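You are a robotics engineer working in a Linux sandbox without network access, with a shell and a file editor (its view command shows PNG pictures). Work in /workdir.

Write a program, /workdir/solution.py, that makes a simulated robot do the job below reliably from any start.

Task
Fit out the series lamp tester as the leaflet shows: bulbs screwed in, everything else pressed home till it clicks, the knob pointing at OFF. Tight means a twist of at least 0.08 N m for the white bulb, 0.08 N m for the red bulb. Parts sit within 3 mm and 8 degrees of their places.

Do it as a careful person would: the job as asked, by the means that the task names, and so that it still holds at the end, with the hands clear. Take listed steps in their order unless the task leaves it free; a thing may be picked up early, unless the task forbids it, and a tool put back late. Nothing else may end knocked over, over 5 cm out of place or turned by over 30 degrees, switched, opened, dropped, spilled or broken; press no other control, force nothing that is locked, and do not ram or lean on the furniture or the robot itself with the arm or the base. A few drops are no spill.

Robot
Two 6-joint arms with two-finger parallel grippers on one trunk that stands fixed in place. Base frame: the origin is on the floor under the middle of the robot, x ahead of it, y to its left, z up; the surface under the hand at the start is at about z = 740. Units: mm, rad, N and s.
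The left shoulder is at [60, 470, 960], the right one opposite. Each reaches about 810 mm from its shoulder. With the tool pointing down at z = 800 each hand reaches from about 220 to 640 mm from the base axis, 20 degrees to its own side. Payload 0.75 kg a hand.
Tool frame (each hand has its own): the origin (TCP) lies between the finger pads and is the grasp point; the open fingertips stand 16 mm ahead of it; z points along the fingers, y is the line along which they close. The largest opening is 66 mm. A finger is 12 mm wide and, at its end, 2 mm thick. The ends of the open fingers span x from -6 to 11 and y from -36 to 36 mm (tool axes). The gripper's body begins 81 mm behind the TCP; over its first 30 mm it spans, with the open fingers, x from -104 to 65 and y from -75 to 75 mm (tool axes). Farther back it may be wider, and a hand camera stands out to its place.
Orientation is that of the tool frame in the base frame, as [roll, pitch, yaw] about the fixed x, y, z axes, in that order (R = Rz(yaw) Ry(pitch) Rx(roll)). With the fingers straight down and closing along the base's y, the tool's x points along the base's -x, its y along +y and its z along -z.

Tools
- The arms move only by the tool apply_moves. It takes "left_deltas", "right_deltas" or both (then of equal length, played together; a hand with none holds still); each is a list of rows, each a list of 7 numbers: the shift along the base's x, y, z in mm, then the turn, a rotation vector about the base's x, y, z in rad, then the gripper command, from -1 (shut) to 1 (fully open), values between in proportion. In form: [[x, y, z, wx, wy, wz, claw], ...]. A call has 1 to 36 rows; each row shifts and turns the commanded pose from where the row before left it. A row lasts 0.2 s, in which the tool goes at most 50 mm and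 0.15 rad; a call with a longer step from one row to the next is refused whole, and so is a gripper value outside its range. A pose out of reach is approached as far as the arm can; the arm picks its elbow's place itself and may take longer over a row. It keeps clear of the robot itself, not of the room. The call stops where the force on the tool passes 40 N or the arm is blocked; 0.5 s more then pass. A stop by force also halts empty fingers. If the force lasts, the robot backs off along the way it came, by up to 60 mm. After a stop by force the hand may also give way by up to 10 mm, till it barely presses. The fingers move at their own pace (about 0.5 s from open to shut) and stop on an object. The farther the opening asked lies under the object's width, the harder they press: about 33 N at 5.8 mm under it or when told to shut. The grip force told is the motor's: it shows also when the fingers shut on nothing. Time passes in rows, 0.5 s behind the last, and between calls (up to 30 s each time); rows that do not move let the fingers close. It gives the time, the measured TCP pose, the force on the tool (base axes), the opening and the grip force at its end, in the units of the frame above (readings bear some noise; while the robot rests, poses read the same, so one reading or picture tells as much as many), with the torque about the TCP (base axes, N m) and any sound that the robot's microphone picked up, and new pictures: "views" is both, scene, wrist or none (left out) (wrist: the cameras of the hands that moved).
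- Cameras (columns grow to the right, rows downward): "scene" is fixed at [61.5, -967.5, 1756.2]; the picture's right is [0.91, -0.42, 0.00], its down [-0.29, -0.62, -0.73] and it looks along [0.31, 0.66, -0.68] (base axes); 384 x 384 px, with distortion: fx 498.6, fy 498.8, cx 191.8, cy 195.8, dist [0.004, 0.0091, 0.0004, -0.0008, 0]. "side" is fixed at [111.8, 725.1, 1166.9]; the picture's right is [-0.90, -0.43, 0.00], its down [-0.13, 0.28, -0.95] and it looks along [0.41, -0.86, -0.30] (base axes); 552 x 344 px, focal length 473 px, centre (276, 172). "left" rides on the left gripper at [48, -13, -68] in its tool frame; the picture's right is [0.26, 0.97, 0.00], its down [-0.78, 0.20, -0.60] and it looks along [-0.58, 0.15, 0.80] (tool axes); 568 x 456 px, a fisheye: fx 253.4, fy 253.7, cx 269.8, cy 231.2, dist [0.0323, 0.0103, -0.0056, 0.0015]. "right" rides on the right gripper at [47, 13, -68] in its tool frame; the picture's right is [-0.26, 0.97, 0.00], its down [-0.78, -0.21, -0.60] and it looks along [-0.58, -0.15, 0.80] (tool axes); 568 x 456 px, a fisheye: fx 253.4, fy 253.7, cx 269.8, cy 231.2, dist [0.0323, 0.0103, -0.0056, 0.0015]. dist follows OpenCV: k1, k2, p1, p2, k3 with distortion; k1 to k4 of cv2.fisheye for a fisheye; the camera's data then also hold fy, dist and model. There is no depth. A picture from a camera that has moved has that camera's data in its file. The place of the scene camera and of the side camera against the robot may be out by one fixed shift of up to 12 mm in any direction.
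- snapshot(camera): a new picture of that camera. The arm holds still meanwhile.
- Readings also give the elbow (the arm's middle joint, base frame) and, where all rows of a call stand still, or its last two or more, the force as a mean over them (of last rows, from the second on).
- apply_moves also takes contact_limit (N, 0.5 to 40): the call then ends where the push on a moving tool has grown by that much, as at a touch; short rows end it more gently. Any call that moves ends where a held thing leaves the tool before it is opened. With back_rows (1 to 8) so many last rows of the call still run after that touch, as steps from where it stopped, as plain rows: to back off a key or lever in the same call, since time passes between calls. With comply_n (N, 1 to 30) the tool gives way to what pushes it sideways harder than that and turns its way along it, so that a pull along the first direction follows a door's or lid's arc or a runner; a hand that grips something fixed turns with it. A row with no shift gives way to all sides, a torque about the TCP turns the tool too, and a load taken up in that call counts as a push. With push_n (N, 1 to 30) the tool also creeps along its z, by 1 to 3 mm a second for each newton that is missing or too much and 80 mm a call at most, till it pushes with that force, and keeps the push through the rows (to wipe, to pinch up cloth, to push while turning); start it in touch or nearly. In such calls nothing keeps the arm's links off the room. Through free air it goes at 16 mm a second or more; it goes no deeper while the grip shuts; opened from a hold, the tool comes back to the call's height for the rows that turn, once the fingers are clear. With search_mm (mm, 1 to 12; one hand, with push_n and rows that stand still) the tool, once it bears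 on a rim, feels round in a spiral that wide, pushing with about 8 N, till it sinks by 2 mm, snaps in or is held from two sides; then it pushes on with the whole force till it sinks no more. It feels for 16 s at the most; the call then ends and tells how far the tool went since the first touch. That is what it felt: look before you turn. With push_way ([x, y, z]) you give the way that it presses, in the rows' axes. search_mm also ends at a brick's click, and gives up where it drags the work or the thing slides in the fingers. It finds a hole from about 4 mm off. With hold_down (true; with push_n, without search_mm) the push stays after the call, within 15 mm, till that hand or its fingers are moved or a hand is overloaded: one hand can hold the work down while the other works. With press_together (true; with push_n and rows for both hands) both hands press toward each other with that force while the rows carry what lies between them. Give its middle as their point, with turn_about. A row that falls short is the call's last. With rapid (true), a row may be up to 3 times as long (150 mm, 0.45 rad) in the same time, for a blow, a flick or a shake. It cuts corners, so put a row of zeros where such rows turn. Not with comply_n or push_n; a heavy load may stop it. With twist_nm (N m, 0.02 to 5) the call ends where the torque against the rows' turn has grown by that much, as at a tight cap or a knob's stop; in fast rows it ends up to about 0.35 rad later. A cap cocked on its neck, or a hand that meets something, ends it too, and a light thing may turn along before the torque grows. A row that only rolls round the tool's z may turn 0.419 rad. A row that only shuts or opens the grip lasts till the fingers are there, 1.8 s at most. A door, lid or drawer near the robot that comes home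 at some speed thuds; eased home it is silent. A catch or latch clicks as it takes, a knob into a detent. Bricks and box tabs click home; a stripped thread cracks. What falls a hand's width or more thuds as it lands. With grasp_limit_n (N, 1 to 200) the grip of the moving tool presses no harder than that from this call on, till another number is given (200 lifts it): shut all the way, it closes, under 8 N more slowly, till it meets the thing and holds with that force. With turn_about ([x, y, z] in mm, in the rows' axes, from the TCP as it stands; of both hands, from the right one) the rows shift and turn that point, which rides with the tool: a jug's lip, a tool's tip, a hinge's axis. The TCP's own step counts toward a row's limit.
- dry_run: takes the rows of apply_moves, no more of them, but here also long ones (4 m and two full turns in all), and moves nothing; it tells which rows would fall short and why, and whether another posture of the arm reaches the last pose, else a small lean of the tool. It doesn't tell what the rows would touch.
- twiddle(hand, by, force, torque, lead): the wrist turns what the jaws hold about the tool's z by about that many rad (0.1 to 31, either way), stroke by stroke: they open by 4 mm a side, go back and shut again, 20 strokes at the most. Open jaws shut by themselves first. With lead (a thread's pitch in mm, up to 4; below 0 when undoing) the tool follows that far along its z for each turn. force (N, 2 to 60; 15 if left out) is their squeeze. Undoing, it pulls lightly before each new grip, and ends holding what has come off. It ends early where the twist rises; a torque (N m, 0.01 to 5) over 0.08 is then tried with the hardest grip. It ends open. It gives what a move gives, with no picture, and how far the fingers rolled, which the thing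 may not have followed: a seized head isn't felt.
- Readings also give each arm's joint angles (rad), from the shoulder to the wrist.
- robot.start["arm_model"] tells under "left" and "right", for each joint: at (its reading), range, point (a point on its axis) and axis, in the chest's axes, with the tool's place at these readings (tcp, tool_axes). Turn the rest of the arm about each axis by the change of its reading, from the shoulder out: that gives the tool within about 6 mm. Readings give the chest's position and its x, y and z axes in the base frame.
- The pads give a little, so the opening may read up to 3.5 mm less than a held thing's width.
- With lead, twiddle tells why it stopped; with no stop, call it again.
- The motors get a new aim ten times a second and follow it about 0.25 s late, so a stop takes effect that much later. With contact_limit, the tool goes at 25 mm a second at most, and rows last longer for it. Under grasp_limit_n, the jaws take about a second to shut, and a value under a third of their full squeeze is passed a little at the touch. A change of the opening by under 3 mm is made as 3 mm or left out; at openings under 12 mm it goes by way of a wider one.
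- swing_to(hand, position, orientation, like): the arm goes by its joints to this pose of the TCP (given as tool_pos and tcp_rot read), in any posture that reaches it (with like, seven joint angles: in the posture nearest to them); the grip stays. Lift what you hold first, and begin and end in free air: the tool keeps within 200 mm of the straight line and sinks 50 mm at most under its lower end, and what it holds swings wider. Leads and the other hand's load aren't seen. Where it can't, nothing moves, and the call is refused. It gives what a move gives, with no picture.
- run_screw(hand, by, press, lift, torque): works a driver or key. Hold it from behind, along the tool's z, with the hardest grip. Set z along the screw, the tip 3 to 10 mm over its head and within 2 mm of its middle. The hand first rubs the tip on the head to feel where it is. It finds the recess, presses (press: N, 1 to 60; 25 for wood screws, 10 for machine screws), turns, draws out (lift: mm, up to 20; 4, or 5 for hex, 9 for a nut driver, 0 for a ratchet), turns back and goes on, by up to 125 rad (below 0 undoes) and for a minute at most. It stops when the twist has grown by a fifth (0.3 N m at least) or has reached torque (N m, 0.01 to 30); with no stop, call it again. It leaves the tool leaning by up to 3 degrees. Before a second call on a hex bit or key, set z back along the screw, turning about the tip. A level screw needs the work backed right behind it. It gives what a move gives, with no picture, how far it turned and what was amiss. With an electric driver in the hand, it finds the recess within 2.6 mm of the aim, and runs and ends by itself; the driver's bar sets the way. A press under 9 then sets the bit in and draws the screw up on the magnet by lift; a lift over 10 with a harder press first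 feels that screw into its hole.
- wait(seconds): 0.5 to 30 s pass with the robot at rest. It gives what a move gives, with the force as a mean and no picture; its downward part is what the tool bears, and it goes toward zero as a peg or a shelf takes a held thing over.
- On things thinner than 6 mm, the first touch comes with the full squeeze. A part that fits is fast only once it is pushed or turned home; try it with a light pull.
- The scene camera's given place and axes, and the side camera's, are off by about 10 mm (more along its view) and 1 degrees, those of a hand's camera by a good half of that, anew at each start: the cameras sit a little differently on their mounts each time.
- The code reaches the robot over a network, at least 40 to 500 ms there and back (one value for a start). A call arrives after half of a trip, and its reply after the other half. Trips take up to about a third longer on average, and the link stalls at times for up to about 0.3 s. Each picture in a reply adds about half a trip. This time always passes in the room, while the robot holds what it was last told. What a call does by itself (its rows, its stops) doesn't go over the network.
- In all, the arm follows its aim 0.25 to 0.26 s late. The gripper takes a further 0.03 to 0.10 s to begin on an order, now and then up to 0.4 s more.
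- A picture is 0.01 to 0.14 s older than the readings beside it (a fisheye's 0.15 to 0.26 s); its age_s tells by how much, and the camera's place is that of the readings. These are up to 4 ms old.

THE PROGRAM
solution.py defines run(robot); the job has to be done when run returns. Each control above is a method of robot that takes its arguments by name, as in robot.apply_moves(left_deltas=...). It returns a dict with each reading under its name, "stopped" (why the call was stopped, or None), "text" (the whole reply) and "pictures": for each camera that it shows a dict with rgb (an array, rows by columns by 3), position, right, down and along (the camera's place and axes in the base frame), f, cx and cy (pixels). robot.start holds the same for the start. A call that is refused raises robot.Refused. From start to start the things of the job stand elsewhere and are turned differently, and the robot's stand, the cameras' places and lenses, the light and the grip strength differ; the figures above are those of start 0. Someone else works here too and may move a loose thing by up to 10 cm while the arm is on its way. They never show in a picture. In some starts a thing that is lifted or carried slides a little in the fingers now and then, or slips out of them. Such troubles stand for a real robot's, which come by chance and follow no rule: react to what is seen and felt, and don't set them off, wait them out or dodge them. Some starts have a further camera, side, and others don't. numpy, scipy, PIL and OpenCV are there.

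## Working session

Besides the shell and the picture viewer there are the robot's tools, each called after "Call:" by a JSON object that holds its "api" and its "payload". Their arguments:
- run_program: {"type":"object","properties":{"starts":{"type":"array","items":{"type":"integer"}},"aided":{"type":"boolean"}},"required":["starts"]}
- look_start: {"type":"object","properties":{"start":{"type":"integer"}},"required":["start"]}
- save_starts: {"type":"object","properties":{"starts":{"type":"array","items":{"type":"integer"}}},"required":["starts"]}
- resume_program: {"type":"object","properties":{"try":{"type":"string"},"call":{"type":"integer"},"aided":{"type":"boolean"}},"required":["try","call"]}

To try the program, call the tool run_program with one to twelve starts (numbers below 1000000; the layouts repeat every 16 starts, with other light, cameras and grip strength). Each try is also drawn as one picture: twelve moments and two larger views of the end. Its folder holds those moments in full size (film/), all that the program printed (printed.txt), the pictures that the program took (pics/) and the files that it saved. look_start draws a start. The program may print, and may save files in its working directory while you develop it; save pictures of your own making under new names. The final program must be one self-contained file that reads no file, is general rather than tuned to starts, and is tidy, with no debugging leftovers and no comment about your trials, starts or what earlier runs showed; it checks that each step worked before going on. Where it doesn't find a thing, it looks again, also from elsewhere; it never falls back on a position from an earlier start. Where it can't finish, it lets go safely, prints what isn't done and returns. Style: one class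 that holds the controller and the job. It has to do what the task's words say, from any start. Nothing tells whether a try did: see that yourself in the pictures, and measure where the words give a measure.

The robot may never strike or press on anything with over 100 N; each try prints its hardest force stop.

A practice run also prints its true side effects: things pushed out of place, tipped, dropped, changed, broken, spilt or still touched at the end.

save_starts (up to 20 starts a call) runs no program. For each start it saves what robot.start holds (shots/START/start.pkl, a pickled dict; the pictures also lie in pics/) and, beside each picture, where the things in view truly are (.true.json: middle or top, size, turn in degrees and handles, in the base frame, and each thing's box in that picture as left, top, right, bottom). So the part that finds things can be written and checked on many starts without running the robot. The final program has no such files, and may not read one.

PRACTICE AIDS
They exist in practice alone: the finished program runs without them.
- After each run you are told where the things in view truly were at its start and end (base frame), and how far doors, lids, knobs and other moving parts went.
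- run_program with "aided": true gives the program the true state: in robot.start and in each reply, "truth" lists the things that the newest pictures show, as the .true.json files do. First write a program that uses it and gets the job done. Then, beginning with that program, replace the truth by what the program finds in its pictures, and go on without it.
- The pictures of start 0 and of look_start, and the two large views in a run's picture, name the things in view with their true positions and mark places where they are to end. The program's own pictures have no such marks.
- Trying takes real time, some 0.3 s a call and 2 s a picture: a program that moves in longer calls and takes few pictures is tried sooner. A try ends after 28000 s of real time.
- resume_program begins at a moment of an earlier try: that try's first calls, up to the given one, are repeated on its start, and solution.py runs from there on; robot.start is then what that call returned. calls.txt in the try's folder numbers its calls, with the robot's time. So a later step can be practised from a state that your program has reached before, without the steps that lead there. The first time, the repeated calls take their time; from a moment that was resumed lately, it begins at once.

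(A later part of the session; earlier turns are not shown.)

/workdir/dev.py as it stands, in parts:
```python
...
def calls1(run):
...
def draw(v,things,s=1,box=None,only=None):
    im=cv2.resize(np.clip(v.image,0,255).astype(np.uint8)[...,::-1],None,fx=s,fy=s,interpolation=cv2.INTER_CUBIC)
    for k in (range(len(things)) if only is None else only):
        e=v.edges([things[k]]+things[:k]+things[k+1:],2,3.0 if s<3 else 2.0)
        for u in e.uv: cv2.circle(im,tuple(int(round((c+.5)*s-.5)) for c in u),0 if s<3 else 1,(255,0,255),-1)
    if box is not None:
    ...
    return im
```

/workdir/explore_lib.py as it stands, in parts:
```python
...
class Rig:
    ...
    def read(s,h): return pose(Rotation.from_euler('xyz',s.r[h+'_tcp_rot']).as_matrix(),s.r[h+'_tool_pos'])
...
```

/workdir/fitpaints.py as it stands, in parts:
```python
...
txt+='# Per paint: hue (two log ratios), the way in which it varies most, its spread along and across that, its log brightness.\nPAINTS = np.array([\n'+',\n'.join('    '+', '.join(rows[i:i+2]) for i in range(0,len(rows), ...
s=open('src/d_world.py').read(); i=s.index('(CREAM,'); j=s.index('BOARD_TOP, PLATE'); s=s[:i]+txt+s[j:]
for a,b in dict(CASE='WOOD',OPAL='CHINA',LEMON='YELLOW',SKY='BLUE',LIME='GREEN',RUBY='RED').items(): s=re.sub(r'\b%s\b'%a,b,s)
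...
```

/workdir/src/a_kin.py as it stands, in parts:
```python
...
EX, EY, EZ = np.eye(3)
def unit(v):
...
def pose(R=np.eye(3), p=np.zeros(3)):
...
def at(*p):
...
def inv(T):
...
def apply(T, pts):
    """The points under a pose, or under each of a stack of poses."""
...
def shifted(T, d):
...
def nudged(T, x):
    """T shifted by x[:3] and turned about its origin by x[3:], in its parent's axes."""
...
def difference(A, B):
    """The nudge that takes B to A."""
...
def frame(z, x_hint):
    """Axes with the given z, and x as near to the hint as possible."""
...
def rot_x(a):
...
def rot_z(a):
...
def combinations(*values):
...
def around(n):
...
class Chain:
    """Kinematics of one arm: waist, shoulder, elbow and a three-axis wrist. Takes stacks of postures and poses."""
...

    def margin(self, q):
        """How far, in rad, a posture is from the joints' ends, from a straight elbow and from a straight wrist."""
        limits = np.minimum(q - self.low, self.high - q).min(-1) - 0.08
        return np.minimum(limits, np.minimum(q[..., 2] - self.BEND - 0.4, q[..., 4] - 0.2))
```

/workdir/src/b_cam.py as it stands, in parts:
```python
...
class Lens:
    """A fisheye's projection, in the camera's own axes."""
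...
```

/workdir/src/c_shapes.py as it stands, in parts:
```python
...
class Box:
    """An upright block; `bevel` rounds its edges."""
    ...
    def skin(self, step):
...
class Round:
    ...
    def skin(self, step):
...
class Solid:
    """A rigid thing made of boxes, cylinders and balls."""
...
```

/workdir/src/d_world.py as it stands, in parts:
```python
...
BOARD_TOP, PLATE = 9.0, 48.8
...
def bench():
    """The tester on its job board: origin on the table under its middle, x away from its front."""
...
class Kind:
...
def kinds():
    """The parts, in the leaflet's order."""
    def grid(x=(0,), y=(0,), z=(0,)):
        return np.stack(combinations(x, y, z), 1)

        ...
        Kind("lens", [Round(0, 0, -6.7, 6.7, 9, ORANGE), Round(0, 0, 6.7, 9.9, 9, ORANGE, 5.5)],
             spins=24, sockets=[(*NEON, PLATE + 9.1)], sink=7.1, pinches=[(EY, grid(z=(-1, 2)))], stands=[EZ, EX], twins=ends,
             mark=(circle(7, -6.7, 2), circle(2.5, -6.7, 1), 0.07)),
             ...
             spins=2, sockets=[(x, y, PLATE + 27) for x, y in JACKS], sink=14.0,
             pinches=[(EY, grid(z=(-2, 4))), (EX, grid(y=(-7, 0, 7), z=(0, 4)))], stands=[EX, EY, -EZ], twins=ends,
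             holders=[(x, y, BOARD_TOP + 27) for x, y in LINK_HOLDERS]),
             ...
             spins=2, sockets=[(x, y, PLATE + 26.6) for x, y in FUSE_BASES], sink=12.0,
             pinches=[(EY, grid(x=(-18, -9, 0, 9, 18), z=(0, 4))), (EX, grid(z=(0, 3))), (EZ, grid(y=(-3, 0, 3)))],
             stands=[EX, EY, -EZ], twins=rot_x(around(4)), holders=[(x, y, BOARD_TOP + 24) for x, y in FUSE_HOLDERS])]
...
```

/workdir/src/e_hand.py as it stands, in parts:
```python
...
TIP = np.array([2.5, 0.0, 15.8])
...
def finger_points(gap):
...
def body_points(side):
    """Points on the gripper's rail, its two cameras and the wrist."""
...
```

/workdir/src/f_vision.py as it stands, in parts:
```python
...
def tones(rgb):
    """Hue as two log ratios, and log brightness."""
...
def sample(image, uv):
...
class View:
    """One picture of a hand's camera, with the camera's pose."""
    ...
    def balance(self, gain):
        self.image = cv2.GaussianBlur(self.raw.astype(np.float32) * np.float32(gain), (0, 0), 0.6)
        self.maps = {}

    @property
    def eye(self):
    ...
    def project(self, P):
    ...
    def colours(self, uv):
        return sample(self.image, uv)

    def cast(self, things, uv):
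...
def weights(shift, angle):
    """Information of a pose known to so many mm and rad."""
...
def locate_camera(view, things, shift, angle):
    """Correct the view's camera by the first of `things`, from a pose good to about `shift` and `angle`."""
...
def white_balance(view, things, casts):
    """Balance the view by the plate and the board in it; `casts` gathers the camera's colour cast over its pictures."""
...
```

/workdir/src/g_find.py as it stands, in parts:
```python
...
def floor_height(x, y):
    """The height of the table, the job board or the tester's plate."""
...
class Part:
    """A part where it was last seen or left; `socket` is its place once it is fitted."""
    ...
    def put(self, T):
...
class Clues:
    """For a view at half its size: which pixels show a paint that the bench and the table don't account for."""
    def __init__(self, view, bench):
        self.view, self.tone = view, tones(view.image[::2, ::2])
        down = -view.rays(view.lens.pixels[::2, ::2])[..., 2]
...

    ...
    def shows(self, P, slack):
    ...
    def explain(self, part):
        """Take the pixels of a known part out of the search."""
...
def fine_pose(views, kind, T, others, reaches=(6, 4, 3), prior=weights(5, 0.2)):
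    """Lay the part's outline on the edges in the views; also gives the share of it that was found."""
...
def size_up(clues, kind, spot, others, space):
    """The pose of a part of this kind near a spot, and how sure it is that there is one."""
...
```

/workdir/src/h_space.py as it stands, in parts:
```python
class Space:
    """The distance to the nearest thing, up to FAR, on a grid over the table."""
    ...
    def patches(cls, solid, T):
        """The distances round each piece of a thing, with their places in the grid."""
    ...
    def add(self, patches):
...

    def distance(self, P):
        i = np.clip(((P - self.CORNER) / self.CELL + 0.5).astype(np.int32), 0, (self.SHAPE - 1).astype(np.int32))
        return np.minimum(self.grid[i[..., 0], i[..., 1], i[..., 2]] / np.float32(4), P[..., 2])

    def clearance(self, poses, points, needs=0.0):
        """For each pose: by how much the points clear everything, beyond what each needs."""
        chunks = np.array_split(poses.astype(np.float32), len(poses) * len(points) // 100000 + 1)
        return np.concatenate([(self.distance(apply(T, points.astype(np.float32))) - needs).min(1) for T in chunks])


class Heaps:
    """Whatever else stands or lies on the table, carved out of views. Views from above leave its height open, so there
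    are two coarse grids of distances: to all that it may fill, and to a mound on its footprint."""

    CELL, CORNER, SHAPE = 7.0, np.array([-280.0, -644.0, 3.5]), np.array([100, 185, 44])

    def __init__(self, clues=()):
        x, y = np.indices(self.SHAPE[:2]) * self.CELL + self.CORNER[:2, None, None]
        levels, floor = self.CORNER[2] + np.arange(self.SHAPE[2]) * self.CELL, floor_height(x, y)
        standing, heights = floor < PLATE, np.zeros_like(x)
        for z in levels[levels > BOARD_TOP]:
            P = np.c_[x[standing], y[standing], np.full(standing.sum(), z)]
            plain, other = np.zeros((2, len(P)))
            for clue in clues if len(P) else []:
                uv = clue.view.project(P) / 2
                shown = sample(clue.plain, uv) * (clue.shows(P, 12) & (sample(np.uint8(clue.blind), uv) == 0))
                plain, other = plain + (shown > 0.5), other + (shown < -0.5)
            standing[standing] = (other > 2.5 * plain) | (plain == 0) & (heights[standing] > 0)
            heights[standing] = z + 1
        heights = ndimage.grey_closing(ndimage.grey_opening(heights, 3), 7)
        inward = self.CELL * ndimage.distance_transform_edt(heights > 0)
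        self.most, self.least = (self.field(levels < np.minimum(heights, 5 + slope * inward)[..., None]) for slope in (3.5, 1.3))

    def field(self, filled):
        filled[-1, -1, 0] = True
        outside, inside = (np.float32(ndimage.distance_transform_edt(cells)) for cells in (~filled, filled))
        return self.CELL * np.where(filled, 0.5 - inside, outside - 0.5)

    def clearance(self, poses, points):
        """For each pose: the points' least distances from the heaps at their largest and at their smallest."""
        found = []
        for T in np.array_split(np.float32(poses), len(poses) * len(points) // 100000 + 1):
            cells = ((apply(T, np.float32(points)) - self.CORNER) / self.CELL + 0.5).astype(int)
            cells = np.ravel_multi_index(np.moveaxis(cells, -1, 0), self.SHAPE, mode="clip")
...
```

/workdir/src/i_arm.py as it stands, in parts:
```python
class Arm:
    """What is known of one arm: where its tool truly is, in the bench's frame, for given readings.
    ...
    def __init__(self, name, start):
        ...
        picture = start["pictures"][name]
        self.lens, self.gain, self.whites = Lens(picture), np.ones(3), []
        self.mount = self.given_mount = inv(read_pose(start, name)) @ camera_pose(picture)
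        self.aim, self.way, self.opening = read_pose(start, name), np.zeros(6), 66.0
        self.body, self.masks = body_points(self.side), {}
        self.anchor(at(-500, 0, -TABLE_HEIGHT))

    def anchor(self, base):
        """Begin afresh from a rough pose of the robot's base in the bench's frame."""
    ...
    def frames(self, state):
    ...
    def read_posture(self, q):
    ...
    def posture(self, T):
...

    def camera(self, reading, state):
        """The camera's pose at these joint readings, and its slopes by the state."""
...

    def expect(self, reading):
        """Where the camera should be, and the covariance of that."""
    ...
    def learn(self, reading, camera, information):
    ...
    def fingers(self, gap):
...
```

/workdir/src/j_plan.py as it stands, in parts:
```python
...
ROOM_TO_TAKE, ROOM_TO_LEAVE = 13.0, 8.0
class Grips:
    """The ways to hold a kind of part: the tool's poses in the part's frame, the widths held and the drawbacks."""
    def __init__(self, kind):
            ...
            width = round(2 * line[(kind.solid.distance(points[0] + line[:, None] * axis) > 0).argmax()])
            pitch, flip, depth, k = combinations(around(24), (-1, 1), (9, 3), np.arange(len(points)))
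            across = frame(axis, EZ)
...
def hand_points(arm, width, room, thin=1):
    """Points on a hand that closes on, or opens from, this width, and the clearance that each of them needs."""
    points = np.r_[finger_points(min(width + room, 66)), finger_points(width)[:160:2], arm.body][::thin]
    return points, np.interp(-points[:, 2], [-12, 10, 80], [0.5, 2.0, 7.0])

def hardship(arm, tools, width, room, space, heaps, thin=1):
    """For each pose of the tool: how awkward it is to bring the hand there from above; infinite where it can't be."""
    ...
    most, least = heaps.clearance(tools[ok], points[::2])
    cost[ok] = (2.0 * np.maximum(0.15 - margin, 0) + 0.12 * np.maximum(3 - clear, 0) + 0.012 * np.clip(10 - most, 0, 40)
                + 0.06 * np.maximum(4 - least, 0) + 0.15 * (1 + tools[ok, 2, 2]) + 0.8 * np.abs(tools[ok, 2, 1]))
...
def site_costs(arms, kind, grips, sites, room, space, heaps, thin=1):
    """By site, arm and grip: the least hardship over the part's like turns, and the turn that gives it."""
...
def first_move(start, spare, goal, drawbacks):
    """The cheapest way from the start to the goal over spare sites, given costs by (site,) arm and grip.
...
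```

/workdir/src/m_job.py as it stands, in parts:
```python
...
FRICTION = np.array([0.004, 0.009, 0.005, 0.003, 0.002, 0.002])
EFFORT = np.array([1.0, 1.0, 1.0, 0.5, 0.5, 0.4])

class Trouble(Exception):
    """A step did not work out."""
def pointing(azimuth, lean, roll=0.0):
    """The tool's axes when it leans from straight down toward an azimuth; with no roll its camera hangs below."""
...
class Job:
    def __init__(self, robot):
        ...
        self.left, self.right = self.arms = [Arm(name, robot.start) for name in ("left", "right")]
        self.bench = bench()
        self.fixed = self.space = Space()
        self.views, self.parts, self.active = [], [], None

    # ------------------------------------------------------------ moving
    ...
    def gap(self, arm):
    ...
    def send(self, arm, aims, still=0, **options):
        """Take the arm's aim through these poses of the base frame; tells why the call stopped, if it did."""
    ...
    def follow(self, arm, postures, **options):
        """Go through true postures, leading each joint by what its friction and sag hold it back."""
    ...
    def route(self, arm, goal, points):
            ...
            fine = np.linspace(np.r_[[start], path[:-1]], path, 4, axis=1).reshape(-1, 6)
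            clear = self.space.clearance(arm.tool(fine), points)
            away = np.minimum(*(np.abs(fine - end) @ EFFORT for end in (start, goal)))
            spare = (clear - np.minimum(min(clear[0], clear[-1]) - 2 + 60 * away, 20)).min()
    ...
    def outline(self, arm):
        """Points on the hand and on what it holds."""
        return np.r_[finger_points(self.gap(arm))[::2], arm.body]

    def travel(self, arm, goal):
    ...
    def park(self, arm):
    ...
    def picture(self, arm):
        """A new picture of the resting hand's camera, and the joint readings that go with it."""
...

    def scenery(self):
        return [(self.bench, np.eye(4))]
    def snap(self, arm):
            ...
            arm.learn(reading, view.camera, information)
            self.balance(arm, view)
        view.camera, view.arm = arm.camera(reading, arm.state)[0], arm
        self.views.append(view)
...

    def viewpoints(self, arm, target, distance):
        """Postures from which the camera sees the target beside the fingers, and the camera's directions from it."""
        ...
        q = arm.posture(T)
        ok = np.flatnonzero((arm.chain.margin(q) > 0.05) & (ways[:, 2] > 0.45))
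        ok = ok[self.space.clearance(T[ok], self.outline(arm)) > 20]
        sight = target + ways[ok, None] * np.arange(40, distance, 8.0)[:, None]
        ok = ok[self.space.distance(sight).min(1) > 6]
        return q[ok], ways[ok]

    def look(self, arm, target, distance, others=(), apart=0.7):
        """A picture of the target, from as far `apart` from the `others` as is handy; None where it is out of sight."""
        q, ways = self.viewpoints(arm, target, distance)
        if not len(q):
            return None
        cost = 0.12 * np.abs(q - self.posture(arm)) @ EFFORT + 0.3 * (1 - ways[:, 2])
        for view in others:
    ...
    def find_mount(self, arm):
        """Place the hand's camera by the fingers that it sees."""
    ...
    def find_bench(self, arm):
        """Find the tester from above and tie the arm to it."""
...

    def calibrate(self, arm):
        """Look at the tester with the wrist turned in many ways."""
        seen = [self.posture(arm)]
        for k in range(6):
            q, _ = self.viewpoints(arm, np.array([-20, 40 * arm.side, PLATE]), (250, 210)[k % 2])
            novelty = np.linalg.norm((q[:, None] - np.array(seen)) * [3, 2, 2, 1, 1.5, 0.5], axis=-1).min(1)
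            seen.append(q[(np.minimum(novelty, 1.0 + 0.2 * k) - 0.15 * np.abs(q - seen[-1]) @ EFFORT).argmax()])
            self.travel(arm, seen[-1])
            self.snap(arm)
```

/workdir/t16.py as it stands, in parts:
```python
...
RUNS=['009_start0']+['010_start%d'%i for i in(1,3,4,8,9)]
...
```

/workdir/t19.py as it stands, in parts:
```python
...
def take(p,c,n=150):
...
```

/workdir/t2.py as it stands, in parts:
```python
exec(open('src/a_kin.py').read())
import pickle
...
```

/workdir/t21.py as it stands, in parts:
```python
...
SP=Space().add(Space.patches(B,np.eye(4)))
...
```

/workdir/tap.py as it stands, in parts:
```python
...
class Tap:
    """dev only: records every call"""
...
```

```bash
cd /workdir; python3 - <<'E'
s=open('src/h_space.py').read()
a=s.index("    def distance(self, P):"); b=s.index("    def clearance")
s=s[:a]+'''    def distance(self, P):
        cells = (P - self.CORNER.astype(P.dtype)) / P.dtype.type(self.CELL)
        x, y = (np.clip(cells[..., k] + 0.5, 0, self.SHAPE[k] - 1).astype(np.int32) for k in (0, 1))
        z = np.clip(cells[..., 2], 0, self.SHAPE[2] - 1.001)
        index, share = (x * self.SHAPE[1] + y) * self.SHAPE[2] + z.astype(np.int32), z % 1
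        return np.minimum((self.grid.take(index) * (1 - share) + self.grid.take(index + 1) * share) / 4, P[..., 2])

'''+s[b:]
open('src/h_space.py','w').write(s)
E
cat > t30.py <<'E'
from t21 import *
TABLE_HEIGHT=740
st=calls1(RUNS[0]); arms=[Arm(h,st) for h in('left','right')]
sp=Space(SP.grid)
for k in('lens','knob','link'):
    for s in K[k].sockets: sp.add(Space.patches(K[k].solid,s))
for o in([560,-65],[560,-15],[560,35],[560,85],[510,85],[510,135]):
  for a in arms: a.anchor(at(-o[0],-o[1],-740))
  for si in(0,1):
    out=''
    for arm in arms:
      for axis,w in((EY,22),(EX,56)):
        pts=np.stack(combinations(np.arange(-24,25,3) if w==22 else [0],[0] if w==22 else [-6,-3,0,3,6],[0,3,6]),1)
        pitch,flip,depth,k=combinations(around(72),(-1,1),(11,),np.arange(len(pts)))
        R=frame(axis,EZ)@rot_z(pitch)@rot_x(flip*np.pi/2); T=K['fuse'].sockets[si]@pose(R,pts[k]-2.5*R[...,0]-depth[:,None]*R[...,2])
        q=arm.posture(T); bend=q[:,2]-Chain.BEND; q2=q.copy(); q2[:,2]=1.5; m=arm.chain.margin(q2)
        ok=np.flatnonzero((m>0)&(bend>.15)); p,n=hand_points(arm,w,6); c=sp.clearance(T[ok],p,n) if len(ok) else np.zeros(0)
        ok,c=ok[c>0],c[c>0]
        if len(ok):
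            j=(np.minimum(bend[ok],.55)+.05*np.minimum(c,3)-.004*np.abs(pts[k[ok],0])).argmax(); i=ok[j]
            out+=' | %s w%d n%d bend %.2f c %.1f th %.0f %s cam %s'%(arm.name[0],w,len(ok),bend[i],c[j],np.degrees(np.arccos(-R[i,2,2])),pts[k[i]],'up' if R[i,2,0]>0 else 'dn')
    print(o,si,out)
E
python3 t30.py
```

```text
[560, -65] 0  | r w22 n443 bend 0.88 c 3.2 th 40 [0 0 3] cam up | r w56 n113 bend 0.55 c 6.6 th 50 [ 0 -6  3] cam dn
[560, -65] 1  | r w22 n922 bend 1.29 c 4.4 th 50 [0 0 3] cam up | r w56 n333 bend 0.59 c 3.8 th 30 [ 0 -6  0] cam dn
[560, -15] 0  | r w22 n167 bend 0.57 c 3.2 th 40 [0 0 3] cam up
[560, -15] 1  | r w22 n742 bend 1.11 c 4.4 th 50 [0 0 3] cam up | r w56 n213 bend 0.58 c 3.6 th 45 [ 0 -6  0] cam dn
[560, 35] 0 
[560, 35] 1  | r w22 n503 bend 0.87 c 4.4 th 50 [0 0 3] cam up
[560, 85] 0  | l w22 n69 bend 0.60 c 4.5 th 45 [-12   0   6] cam up
[560, 85] 1  | r w22 n120 bend 0.54 c 7.1 th 50 [-3  0  6] cam up
[510, 85] 0  | l w22 n365 bend 0.76 c 3.2 th 40 [0 0 3] cam up | l w56 n95 bend 0.56 c 3.6 th 40 [ 0 -6  0] cam up
[510, 85] 1  | r w22 n511 bend 0.83 c 4.4 th 50 [0 0 3] cam up | r w56 n232 bend 0.63 c 3.6 th 45 [ 0 -6  0] cam dn
[510, 135] 0  | l w22 n647 bend 1.04 c 3.2 th 40 [0 0 3] cam up | l w56 n188 bend 0.80 c 3.6 th 40 [ 0 -6  0] cam up
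[510, 135] 1  | l w22 n434 bend 0.76 c 4.4 th 50 [0 0 3] cam up | l w56 n68 bend 0.64 c 3.5 th 55 [ 0 -6  6] cam dn | r w22 n43 bend 0.62 c 3.5 th 55 [-21   0   3] cam up
```

```bash
cd /workdir; cat >> t30.py <<'E'
print()
for a in arms: a.anchor(at(-560,-35,-740))
for arm in arms:
  for flip in(-1,1):
    for th in(40,45,50,55,60,65):
        R=pointing(0,np.radians(th),0 if flip<0 else np.pi); T=K['fuse'].sockets[0]@pose(R,np.array([-22,0,5])-2.5*R[:,0]-11*R[:,2]); q=arm.posture(T)
        p,n=hand_points(arm,22,6); d=sp.distance(apply(T,p))-n
        print(arm.name,flip,th,q,'bend %.2f'%(q[2]-Chain.BEND),'m %.2f'%arm.chain.margin(q),'c %.1f'%d.min(),p[d.argmin()].round(),apply(T,p[d.argmin()]).round())
print(arms[1].chain.low,arms[1].chain.high)
E
sed -i 's/^for o in(\[560,-65\].*/for o in():/' t30.py; python3 t30.py | tail -14
```

```text
left 1 65 [ 0.96  1.22  0.68 -1.27  0.89 -1.48] bend 0.48 m -0.08 c -10.2 [-40.  -7. -90.] [-81. -38.  85.]
right -1 40 [ 0.86  1.34  0.2  -0.56  1.17  0.97] bend 0.00 m -0.40 c 7.2 [ 66.   0. -64.] [-69. -45.  97.]
right -1 45 [ 0.88  1.19  0.54 -0.71  0.98  1.15] bend 0.34 m -0.06 c 0.4 [ 66.   0. -64.] [-70. -45.  89.]
right -1 50 [ 0.9   1.14  0.67 -0.87  0.9   1.31] bend 0.47 m -0.00 c -8.3 [ 66.   0. -73.] [-77. -45.  86.]
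right -1 55 [ 0.91  1.12  0.76 -1.03  0.86  1.46] bend 0.56 m 0.02 c -9.2 [ 66.   0. -83.] [-85. -45.  82.]
right -1 60 [ 0.92  1.12  0.82 -1.19  0.84  1.62] bend 0.62 m 0.02 c -11.2 [ 57.   0. -83.] [-80. -45.  80.]
right -1 65 [ 0.94  1.13  0.86 -1.35  0.85  1.76] bend 0.66 m 0.01 c -11.2 [ 57.   0. -83.] [-80. -45.  71.]
right 1 40 [ 0.87  1.25  0.37 -0.58  1.1  -2.11] bend 0.17 m -0.23 c 3.1 [-15. -15. -20.] [ -6. -30.  93.]
right 1 45 [ 0.88  1.17  0.58 -0.73  0.97 -1.96] bend 0.38 m -0.03 c 0.3 [-15. -15. -20.] [ -7. -30.  90.]
right 1 50 [ 0.9   1.14  0.7  -0.88  0.89 -1.81] bend 0.50 m 0.01 c -3.0 [-15. -15. -20.] [ -8. -30.  87.]
right 1 55 [ 0.92  1.12  0.78 -1.04  0.85 -1.66] bend 0.58 m 0.02 c -4.3 [-18. -15. -28.] [-16. -30.  86.]
right 1 60 [ 0.93  1.12  0.83 -1.2   0.84 -1.51] bend 0.64 m 0.02 c -4.5 [-18. -15. -28.] [-16. -30.  82.]
right 1 65 [ 0.94  1.13  0.87 -1.36  0.85 -1.36] bend 0.67 m 0.01 c -10.2 [-40.  -7. -90.] [-81. -38.  85.]
[-3.05 -1.82  0.03 -3.05 -1.83 -3.05] [3.05 1.22 3.11 3.05 2.2  3.05]
```

```bash
cd /workdir
python3 - <<'E'
s=open('src/h_space.py').read()
a=s.index("class Heaps"); b=s.index("    def field")
s=s[:a]+'''class Heaps:
    """Whatever else stands or lies on the table. Views from above leave its height open, so there are two coarse
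    grids of distances: to all that it may fill, and to a mound on its footprint."""

    CELL, CORNER, SHAPE = 7.0, np.array([-280.0, -644.0, 3.5]), np.array([100, 185, 44])
    X, Y = np.indices(SHAPE[:2]) * CELL + CORNER[:2, None, None]
    LEVELS = CORNER[2] + np.arange(SHAPE[2]) * CELL

    def __init__(self, heights, slopes=(3.5, 1.3)):
        inward = self.CELL * ndimage.distance_transform_edt(heights > 0)
        self.most, self.least = (self.field(self.LEVELS < np.minimum(heights, 5 + slope * inward)[..., None]) for slope in slopes)

    @classmethod
    def unseen(cls):
        """A cautious guess, for the time before the table has been looked over."""
        return cls(np.maximum(np.clip(1.5 * (cls.X - 110), 0, 280), np.clip(2 * (np.abs(cls.Y) - 340), 0, 150)) + 50 * (cls.X > -270), (9, 9))

    @classmethod
    def carved(cls, clues):
        """All that no view shows the bare table or the bench behind."""
        standing, heights = floor_height(cls.X, cls.Y) < PLATE, np.zeros_like(cls.X)
        for z in cls.LEVELS[cls.LEVELS > BOARD_TOP]:
            P = np.c_[cls.X[standing], cls.Y[standing], np.full(standing.sum(), z)]
            plain, other = np.zeros((2, len(P)))
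            for clue in clues if len(P) else []:
                uv = clue.view.project(P) / 2
                shown = sample(clue.plain, uv) * (clue.shows(P, 12) & (sample(np.uint8(clue.blind), uv) == 0))
                plain, other = plain + (shown > 0.5), other + (shown < -0.5)
            standing[standing] = (other > 2.5 * plain) | (plain == 0) & (heights[standing] > 0)
            heights[standing] = z + 1
        return cls(ndimage.grey_closing(ndimage.grey_opening(heights, 3), 7))

'''+s[b:]
open('src/h_space.py','w').write(s)

s=open('src/f_vision.py').read()
s=s.replace('''        self.image = cv2.GaussianBlur(self.raw.astype(np.float32) * np.float32(gain), (0, 0), 0.6)
        self.maps = {}
''','''        self.image = np.uint16(cv2.GaussianBlur(self.raw * np.float32(64 * np.asarray(gain)), (0, 0), 0.6))
''').replace("        return sample(self.image, uv)\n","        return sample(self.image, uv) / np.float32(64)\n")
open('src/f_vision.py','w').write(s)
s=open('src/g_find.py').read()
s=s.replace("tones(view.image[::2, ::2])","tones(view.image[::2, ::2] / np.float32(64))")
s+='''

def find_parts(clues, wanted, area, others, space):
    """The parts of the `wanted` kinds (a list, with repeats) that the views show in an area."""
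    parts, names = [], [kind.name for kind in wanted]
    for paint in (GREEN, BLUE, YELLOW, RED, ORANGE, CHINA, BAKELITE):
        sightings = []
        for kind in {kind.name: kind for kind in wanted if kind.paint == paint}.values():
            for spot in spots(clues, kind, area, 6 + 2 * names.count(kind.name)):
                sightings.append((*size_up(clues, kind, spot, others, space), kind))
        for T, sure, kind in sorted(sightings, key=lambda entry: -entry[1]):
            apart = all(part.kind.solid.distance(apply(inv(part.pose), apply(T, kind.skin))).min() > -4 for part in parts) if sure else False
            if sure > 0.04 and apart and kind.name in names:
                names.remove(kind.name)
                parts.append(Part(kind, T))
                for clue in clues:
                    clue.explain(parts[-1])
    return parts
'''
open('src/g_find.py','w').write(s)
s=open('src/a_kin.py').read()
s=s.replace(".min(-1) - 0.08",".min(-1) - 0.03").replace("self.BEND - 0.4,","self.BEND - 0.3,")
open('src/a_kin.py','w').write(s)
s=open('src/i_arm.py').read()
s=s.replace("self.lens, self.gain, self.whites = Lens(picture), np.ones(3), []","self.lens, self.gain, self.casts = Lens(picture), np.ones(3), []")
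s=s.replace('''    def camera(self, reading, state):''','''    def margin(self, q):
        return self.chain.margin(self.read_posture(q))

    def camera(self, reading, state):''')
s=s.replace("        self.body, self.masks = body_points(self.side), {}\n","        self.body, self.masks, self.load, self.hold = body_points(self.side), {}, None, None\n")
open('src/i_arm.py','w').write(s)
s=open('src/j_plan.py').read()
s=s.replace("arm.chain.margin(","arm.margin(").replace("2.0 * np.maximum(0.15 - margin, 0)","2.0 * np.maximum(0.2 - margin, 0)")
s=s.replace("combinations(around(24), (-1, 1), (9, 3), np.arange(len(points)))","combinations(around(48 if len(points) > 8 else 24), (-1, 1), (12, 7), np.arange(len(points)))")
s=s.replace("[0.5, 2.0, 7.0]","[0.3, 1.5, 6.0]")
open('src/j_plan.py','w').write(s)
s=open('src/d_world.py').read()
s=s.replace("grid(x=(-18, -9, 0, 9, 18), z=(0, 4))","grid(x=(-22, -11, 0, 11, 22), z=(0, 5))").replace("pinches=[(EY, grid(z=(-2, 4))), (EX","pinches=[(EY, grid(x=(-2, 2), z=(-2, 4))), (EX").replace("grid(z=(-1, 2))","grid(z=(0, 3))")
open('src/d_world.py','w').write(s)

s=open('src/m_job.py').read()
s=s.replace('''        self.bench = bench()
        self.fixed = self.space = Space()
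        self.views, self.parts, self.active = [], [], None
''','''        self.bench, self.kinds = bench(), kinds()
        self.fixed = self.space = Space()
        self.heaps = Heaps(np.zeros_like(Heaps.X))
        self.parts, self.grips, self.active = [], {}, None
''')
s=s.replace("            clear = self.space.clearance(arm.tool(fine), points)\n","            clear = self.clearance(arm.tool(fine), points)\n")
s=s.replace('''        return np.r_[finger_points(self.gap(arm))[::2], arm.body]
''','''        load = apply(arm.hold, arm.load.kind.skin[::3]) if arm.load else np.zeros((0, 3))
        return np.r_[finger_points(self.gap(arm))[::2], arm.body, load]

    def clearance(self, tools, points):
        return np.minimum(self.space.clearance(tools, points), self.heaps.clearance(tools, points[::2]).mean(0))

    def refresh(self, without=None):
        """Bring the map of what is in the way up to date."""
        self.space = Space(self.fixed.grid)
        for part in self.parts:
            if part is not without:
                part.patches = part.patches or Space.patches(*part.thing)
                self.space.add(part.patches)

    def slide(self, arm, goal, step=15.0, **options):
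        """Take the tool along a straight line."""
        start = self.tool(arm)
        change = difference(goal, start)
        n = int(max(np.linalg.norm(change[:3]) / step, np.linalg.norm(change[3:]) / 0.1)) + 1
        return self.follow(arm, [arm.posture(nudged(start, change * (k + 1) / n)) for k in range(n)], **options)

    def miss(self, arm, goal, point):
        """How far a point of the tool is from where the goal has it, and the angle between the two poses."""
        tool = self.tool(arm)
        return apply(tool, point) - apply(goal, point), np.linalg.norm(difference(tool, goal)[3:])

    def settle(self, arm, goal, point, within, tries=4):
        """Correct the tool until a point of it is within so many mm (across, and in height) of where the goal has it."""
        for _ in range(tries):
            off, angle = self.miss(arm, goal, point)
            if np.hypot(*off[:2]) < within[0] and abs(off[2]) < within[1] and angle < 0.025:
                return True
            self.slide(arm, goal, still=2)
        return False
''')
a=s.index("    def scenery(self):"); b=s.index("    def viewpoints")
s=s[:a]+'''    def scenery(self, without=None):
        return [(self.bench, np.eye(4))] + [part.thing for part in self.parts if part is not without]

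    def snap(self, arm):
        """Take a picture, place its camera by the bench and learn from that."""
        rgb, reading = self.picture(arm)
        camera, doubt = arm.expect(reading)
        view = View(rgb, arm.lens, camera, arm.fingers(self.gap(arm)), arm.gain)
        if arm.load:
            arm.load.put(camera @ inv(arm.mount) @ arm.hold)
        spread = np.sqrt(np.diag(doubt))
        information, view.found = locate_camera(view, self.scenery(), 1.0 + spread[:3].max(), 0.003 + spread[3:].max())
        if view.found > 0.15:
            arm.learn(reading, view.camera, information)
            arm.gain = white_balance(view, self.scenery(), arm.casts)
        view.camera = arm.camera(reading, arm.state)[0]
        return view

'''+s[b:]
s=s.replace("(arm.chain.margin(q) > 0.05)","(arm.margin(q) > 0.1)").replace("ok = ok[self.space.clearance(T[ok], self.outline(arm)) > 20]","ok = ok[self.clearance(T[ok], self.outline(arm)) > 20]")
s=s.replace('''        ok = ok[self.space.distance(sight).min(1) > 6]
        return q[ok], ways[ok]
''','''        ok, sight = ok[self.space.distance(sight).min(1) > 6], sight[self.space.distance(sight).min(1) > 6]
        hidden = np.clip(-self.heaps.clearance(pose(p=sight.reshape(-1, 3)), np.zeros((1, 3)))[0].reshape(sight.shape[:2]).min(1) / 20, 0, 1)
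        return q[ok], ways[ok], hidden
''').replace("        q, ways = self.viewpoints(arm, target, distance)\n","        q, ways, hidden = self.viewpoints(arm, target, distance)\n").replace("+ 0.3 * (1 - ways[:, 2])","+ 0.3 * (1 - ways[:, 2]) + hidden")
s=s.replace("                self.balance(arm, view)\n                information","                arm.gain = white_balance(view, self.scenery(), [])\n                information")
a=s.index("    def calibrate")
s=s[:a]+'''    def calibrate(self, arm):
        """Look at the tester with the wrist turned in many ways."""
        seen, views = [self.posture(arm)], []
        for k in range(6):
            q = self.viewpoints(arm, np.array([-20, 40 * arm.side, PLATE]), (250, 210)[k % 2])[0]
            if len(q):
                novelty = np.linalg.norm((q[:, None] - np.array(seen)) * [3, 2, 2, 1, 1.5, 0.5], axis=-1).min(1)
                seen.append(q[(np.minimum(novelty, 1.0 + 0.2 * k) - 0.15 * np.abs(q - seen[-1]) @ EFFORT).argmax()])
                self.travel(arm, seen[-1])
                views.append(self.snap(arm))
        return views

    def look_round(self, arm, target, distance, count, apart=0.7):
        views = []
        for _ in range(count):
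            views += filter(None, [self.look(arm, np.array(target, float), distance, views, apart)])
        return views

    def get_ready(self):
        """Tie both arms to the bench, and look over the table for the parts and for what is in the way."""
        self.park(self.right)
        clues = []
        for arm in self.arms:
            self.space, self.heaps = Space(), Heaps(np.zeros_like(Heaps.X))
            self.find_mount(arm)
            self.find_bench(arm)
            if arm is self.left:
                self.fixed.add(Space.patches(self.bench, np.eye(4)) + Space.patches(PLATFORM, arm.frames(arm.state)[0]))
            self.space, self.heaps = self.fixed, Heaps.unseen()
            views = self.calibrate(arm)[-1:]
            for x, y in ((-185, 100), (-130, 320), (90, 300)):
                views += self.look_round(arm, (x, y * arm.side, 20), 290, 2)
            clues += [Clues(view, self.bench) for view in views]
            self.park(arm)
        wanted = [kind for kind in self.kinds.values() for _ in kind.sockets]
        self.parts = find_parts(clues, wanted, ((-300, 260), (-520, 520)), self.scenery(), self.fixed)
        self.heaps = Heaps.carved(clues)
        self.refresh()

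    # ------------------------------------------------------------ taking and leaving

    def nearer_arms(self, point):
        return sorted(self.arms, key=lambda arm: np.linalg.norm(apply(arm.frames(arm.state)[0], arm.chain.shoulder) - point))

    def inspect(self, part):
        """Look at a loose part from close by; tells whether it is still there."""
        self.refresh()
        arm, views, clues = self.nearer_arms(part.middle)[0], [], []
        for count in range(4):
            view = self.look(arm, part.middle, 170, views, 1.0) or self.look(arm, part.middle, 240, views, 1.0)
            if view is None:
                return False
            views.append(view)
            clues.append(Clues(view, self.bench))
            for other in self.parts:
                if other is not part:
                    clues[-1].explain(other)
            if count:
                T, sure = size_up(clues, part.kind, part.middle, self.scenery(part), self.fixed)
                if sure > (0.28, 0.18, 0.08)[count - 1]:
                    part.put(T)
                    return True
        return False

    def spare_sites(self, part):
        """Poses in which the part could be set down on the bare table in front of the board."""
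        kind, sites = part.kind, []
        others = np.array([other.middle for other in self.parts if other is not part] + [1e3 * EZ])
        for side in (-220, -75, 75, 220):
            x, y = combinations(np.arange(-230, -160, 10), side + np.arange(-70, 71, 10))
            spots = np.c_[x, y, 0 * x]
            room = np.minimum(np.linalg.norm(spots[:, None] - others, axis=-1).min(1) - 25, self.heaps.clearance(pose(p=spots), np.zeros((1, 3)))[0])
            best = (np.minimum(room, 90) - 0.25 * np.hypot(x + 190, (y - side) / 2)).argmax()
            if room[best] > kind.size + 10:
                for T in kind.stands:
                    sites += list(pose(rot_z(around(1 if len(kind.spins) > 2 and T[2, 2] > 0.9 else 12)), spots[best]) @ T)
        return np.array(sites).reshape(-1, 4, 4)

    def plan(self, part, socket):
        """The next move of a part toward its socket: the arm, its pose on the part, the jaws' width and the site."""
        kind = part.kind
        grips = self.grips.setdefault(kind.name, None) or Grips(kind)
        self.grips[kind.name] = grips
        self.refresh(part)
        (start,), (turns,) = site_costs(self.arms, kind, grips, part.pose[None], ROOM_TO_TAKE, self.space, self.heaps)
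        (goal,), _ = site_costs(self.arms, kind, grips, shifted(socket, kind.sink / 4 * EZ)[None], ROOM_TO_LEAVE, self.space, self.heaps)
        cost, a, g, site = first_move(start, np.zeros((0,) + start.shape), goal, grips.drawbacks)
        if cost > 2.3:
            sites = self.spare_sites(part)
            spare, _ = site_costs(self.arms, kind, grips, sites, ROOM_TO_TAKE, self.space, self.heaps, 3)
            cost, a, g, site = first_move(start, spare, goal, grips.drawbacks)
        if not np.isfinite(cost):
            raise Trouble("no way to grip it")
        return self.arms[a], kind.spins[turns[a, g]] @ grips.poses[g], grips.widths[g], None if site is None else sites[site]

    def pick(self, arm, part, grip, width):
        """Take the part and lift it."""
        tool = part.pose @ grip
        up = unit(EZ - tool[:3, 1] * tool[2, 1])
        arm.opening = min(width + ROOM_TO_TAKE, 66)
        self.refresh()
        self.travel(arm, arm.posture(shifted(tool, 45 * up)))
        view = self.snap(arm)
        T, found = fine_pose([view], part.kind, part.pose, self.scenery(part), prior=weights(0.7, 0.02))
        print("before the grip", np.round(difference(T, part.pose), 2), round(found, 2))
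        if found < 0.15:
            raise Trouble("it is no longer where it was")
        self.refresh(part)
        tool = T @ grip
        self.slide(arm, shifted(tool, 20 * up), still=2)
        self.settle(arm, shifted(tool, 20 * up), TIP, (1.5, 4), 2)
        self.slide(arm, tool, 7, still=2)
        self.settle(arm, tool, TIP, (1.5, 1.0))
        print("at the grip", *self.miss(arm, tool, TIP))
        self.grip(arm, 0)
        print("gap", self.gap(arm), width)
        arm.load, arm.hold, arm.width = part, inv(self.tool(arm)) @ T, width
        self.slide(arm, shifted(self.tool(arm), 45 * up), 12, still=3)
        self.check_load(arm, 2.5)

    def check_load(self, arm, doubt):
        """See how the part lies in the hand."""
        view, part = self.snap(arm), arm.load
        tool = view.camera @ inv(arm.mount)
        axes = np.kron(np.eye(2), tool[:3, :3])
        prior = axes @ weights(np.array([1, 0.5, 1]) * doubt, np.array([0.015, 0.04, 0.015]) * doubt) @ axes.T
        T, found = fine_pose([view], part.kind, tool @ arm.hold, self.scenery(part), (14, 8, 4, 3) if doubt > 1 else (6, 3), prior)
        print("in hand", np.round(difference(inv(tool) @ T, arm.hold), 3), round(found, 2), round(view.found, 2))
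        arm.hold = inv(tool) @ T
        part.put(T)
        return view

    def target_for(self, arm, site):
        """The best pose of the tool that brings the held part to a site, in any of its like turns."""
        kind = arm.load.kind
        tools = shifted(site, kind.sink / 4 * EZ) @ kind.spins @ inv(arm.hold)
        cost = hardship(arm, tools, arm.width, ROOM_TO_LEAVE, self.space, self.heaps)
        return site @ kind.spins[cost.argmin()], cost.min()
'''
s=s.replace('''EFFORT = np''','''PLATFORM = Solid([Box(115, 0, TABLE_HEIGHT, 835, 200, 1400, BLACK)])
EFFORT = np''')
open('src/m_job.py','w').write(s)
E
sed -i 's/np.clip(v.image,0,255).astype(np.uint8)/np.clip(v.image\/64,0,255).astype(np.uint8)/' dev.py
cat > exp6.py <<'E'
import resource
def show(job,arm,tag,site=None):
    r=job.now; h=arm.name; s=''
    if site is not None:
        T=job.tool(arm)@arm.hold; f=np.array([0,0,arm.load.kind.foot]); s='foot %s rot %s'%(apply(T,f)-apply(site,f),np.degrees(difference(T,site)[3:]).round(1))
    extra=[l for l in r['text'].split('\n') if not l.startswith(('left','right','time','chest','truth','{','[')) and l.strip()]
    print(tag,'#%d'%job.robot.n,s,'F',r.get(h+'_mean force',r[h+'_contact_force']),'gap',job.gap(arm),r['stopped'] or '',str(extra)[:300])
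def run(robot):
    job=Job(Tap(robot)); job.get_ready(); print('MB',resource.getrusage(0).ru_maxrss//1024,time.process_time(),[(p.kind.name,p.middle.round()) for p in job.parts])
    for name,k in (('lens',0),('knob',0),('link',0),('fuse',0),('green capacitor',0)):
      try:
        kind=job.kinds[name]; print('==',name)
        part=max([p for p in job.parts if p.kind is kind],key=lambda p:p.pose[2,2]); print(job.inspect(part))
        arm,grip,width,site=job.plan(part,kind.sockets[k]); print(arm.name,width,grip[:3,2:].T,site is None)
        if site is not None: continue
        job.pick(arm,part,grip,width); site,c=job.target_for(arm,kind.sockets[k])
        tool=lambda h:shifted(site,(kind.sink+h)*EZ)@inv(arm.hold)
        job.travel(arm,arm.posture(tool(25))); job.check_load(arm,1); foot=apply(arm.hold,np.array([0,0,kind.foot]))
        job.slide(arm,tool(5),still=3); job.check_load(arm,1); show(job,arm,'above',site)
        for i in range(4):
            if job.settle(arm,tool(3),foot,(.5,1.5),1): break
            show(job,arm,'settle',site)
        job.slide(arm,tool(-4),2,still=3); show(job,arm,'down',site)
        job.send(arm,[],still=3,push_n=12,push_way=[0,0,-1],search_mm=4); show(job,arm,'search',site)
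        job.send(arm,[],still=10,push_n=25,push_way=[0,0,-1]); show(job,arm,'push',site)
        job.send(arm,[],still=3); job.check_load(arm,1); show(job,arm,'after',site)
        job.grip(arm,width+8); arm.load=None; show(job,arm,'open'); job.slide(arm,shifted(job.tool(arm),50*EZ),still=3); part.put(site); job.refresh(); v=job.snap(arm)
        T,f=fine_pose([v]+job.look_round(arm,site[:3,3],170,1),kind,site,job.scenery(part)); print('seen',difference(T,site),f); part.put(T)
      except Trouble as e: print('trouble',e)
    print('MB',resource.getrusage(0).ru_maxrss//1024,time.process_time())
E
./build.sh exp6.py
```

```text
1703 solution.py
```

Call:
{"api": "run_program", "payload": {"starts": [0], "aided": true}}

```text
start 0: the program ran to its end; ended at 385 s after 200 calls; force stops 1, the hardest at 40 N; side effects: none; picture: runs/011_start0/film.png
truly, at the start (base frame, mm): white bulb middle [590.0, 219.0, 769.0], turned 25.0 degrees; red bulb middle [674.0, 241.0, 768.0], turned 176.0 degrees; china fuse carrier middle [670.0, -437.0, 757.0], turned -90.0 degrees; china fuse carrier middle [630.0, -365.0, 768.0], turned -90.0 degrees; yellow test capacitor middle [476.0, 186.0, 762.0], turned -76.0 degrees; blue test capacitor middle [415.0, 66.0, 760.0], turned 128.0 degrees; green test capacitor middle [389.0, 131.0, 757.0], turned 4.0 degrees; black shorting link middle [625.0, -310.0, 768.0], turned 12.0 degrees; black shorting link middle [444.0, -431.0, 753.0], turned -1.0 degrees; black shorting link middle [598.0, -407.0, 755.0], turned 175.0 degrees; regulator knob middle [501.0, -359.0, 758.0], turned -144.0 degrees; orange neon lens middle [526.0, -438.0, 748.0], turned 96.0 degrees; series lamp tester middle [560.0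, -65.0, 782.0], turned -90.0 degrees; tester job board middle [560.0, -65.0, 753.0], turned -90.0 degrees
truly, at the end (base frame, mm): white bulb middle [591.0, 219.0, 769.0], turned 26.0 degrees; red bulb middle [675.0, 241.0, 769.0], turned 175.0 degrees; china fuse carrier middle [670.0, -437.0, 757.0], turned -90.0 degrees; china fuse carrier middle [613.0, -110.0, 814.0], turned -90.0 degrees; yellow test capacitor middle [477.0, 186.0, 762.0], turned -76.0 degrees; blue test capacitor middle [415.0, 66.0, 759.0], turned 127.0 degrees; green test capacitor middle [517.0, -48.0, 820.0], turned 107.0 degrees; black shorting link middle [626.0, -310.0, 768.0], turned 12.0 degrees; black shorting link middle [444.0, -432.0, 753.0], turned -1.0 degrees; black shorting link middle [599.0, -407.0, 755.0], turned 175.0 degrees; regulator knob middle [508.0, -184.0, 802.0], turned -88.0 degrees; orange neon lens middle [566.0, -69.0, 802.0], turned -166.0 degrees; series lamp tester middle [562.0, -66.0, 782.0], turned -90.0 degrees; tester job board middle [561.0, -65.0, 753.0], turned -90.0 degrees; tester leaflet middle [836.0, 9.0, 873.0], turned -91.0 degrees; blue work t-shirt middle [527.0, -562.0, 784.0], its own corners (two of the hem, then the upper outer ends) [[434.0, -570.0, 743.0], [537.0, -544.0, 742.0], [446.0, -687.0, 752.0], [459.0, -503.0, 741.0]], the middle of its top edge [636.0, -593.0, 744.0], 12% lying open
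5.3 -0.7] F [-16.22, -9.26, 17.31] gap 21.1  ['stops so far: 1, the hardest at 40 N']
in hand [ 1.06 -0.28  0.51  0.    0.05 -0.01] 0.4 0.43
after #163 foot [2.45 0.54 3.01] rot [-0.1 -2.6 -0.4] F [-22.84, -13.91, 24.21] gap 21.1  ['stops so far: 1, the hardest at 40 N']
open #164  F [-8.56, -4.92, 14.27] gap 30.6  ['stops so far: 1, the hardest at 40 N']
seen [ 0.5   0.38  1.77 -0.    0.01 -0.01] 0.210799957274939
== green capacitor
True
left 35 [[-0.68 -0.18 -0.71]
 [ 6.49  1.74  3.18]] True
before the grip [ 0.1   0.01 -0.09 -0.    0.01 -0.  ] 0.26
at the grip [-1.11 -0.55  0.38] 0.0069476456082183
gap 33.7 35
in hand [-0.51 -0.36  1.4   0.    0.02  0.  ] 0.22 0.49
in hand [ 0.35  0.31 -0.   -0.01  0.02 -0.01] 0.28 0.5
in hand [ 0.1   0.23  0.06 -0.01  0.01 -0.01] 0.28 0.43
above #186 foot [-2.78  0.71 14.92] rot [-0.5  0.9 -0.2] F [0.29, -0.72, 0.96] gap 33.7  ['stops so far: 1, the hardest at 40 N']
settle #187 foot [-0.83  1.03 13.67] rot [ 0.4  0.1 -0.3] F [-4.86, 5.21, 0.66] gap 33.7  ['stops so far: 1, the hardest at 40 N']
settle #188 foot [ 0.94 -0.67 15.59] rot [-0.1 -0.1  0.3] F [-1.31, 1.1, -1.14] gap 33.7  ['stops so far: 1, the hardest at 40 N']
settle #189 foot [-0.21 -1.24 16.01] rot [-0.2  0.   0.2] F [4.08, -3.62, -1.36] gap 33.7  ['stops so far: 1, the hardest at 40 N']
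settle #190 foot [-1.3   0.34 14.39] rot [ 0.2 -0.  -0.7] F [3.84, -3.49, -1.37] gap 33.7  ['stops so far: 1, the hardest at 40 N']
down #191 foot [-0.24  0.67 11.61] rot [0.  0.1 0.1] F [-2.12, 1.64, 2.18] gap 33.7  ['stops so far: 1, the hardest at 40 N']
search #192 foot [-0.77 -3.6   2.92] rot [-1.8 -0.3  0.6] F [-3.9, 3.28, 8.23] gap 33.7 stopped in row 3 (left hand): it sank and bears again, or is held from two sides; the commanded pose is now the measured one ['the left tool went since the first touch: [-0.2, 0.5, -4.5]', 'stops so far: 1, the hardest at 40 N', 'stopped in row 3 (left hand): it sank and bears again, or is held from two sides; the commanded pose is now the measured one']
push #193 foot [ 1.9  -7.35  2.77] rot [-3.7 -0.8  0.4] F [-14.46, 16.87, 16.98] gap 33.7  ['stops so far: 1, the hardest at 40 N']
in hand [-0.11  0.12 -0.42  0.   -0.01  0.  ] 0.05 0.42
after #195 foot [ 1.17 -6.79  3.07] rot [-3.3 -0.9  0.4] F [-19.16, 22.4, 23.96] gap 33.7  ['stops so far: 1, the hardest at 40 N']
open #196  F [-5.65, 5.99, 9.3] gap 43.9  ['stops so far: 1, the hardest at 40 N']
seen [ 0.29 -1.21 -0.96  0.07  0.    0.  ] 0.1160058254023017
MB 343 22.981868767
```

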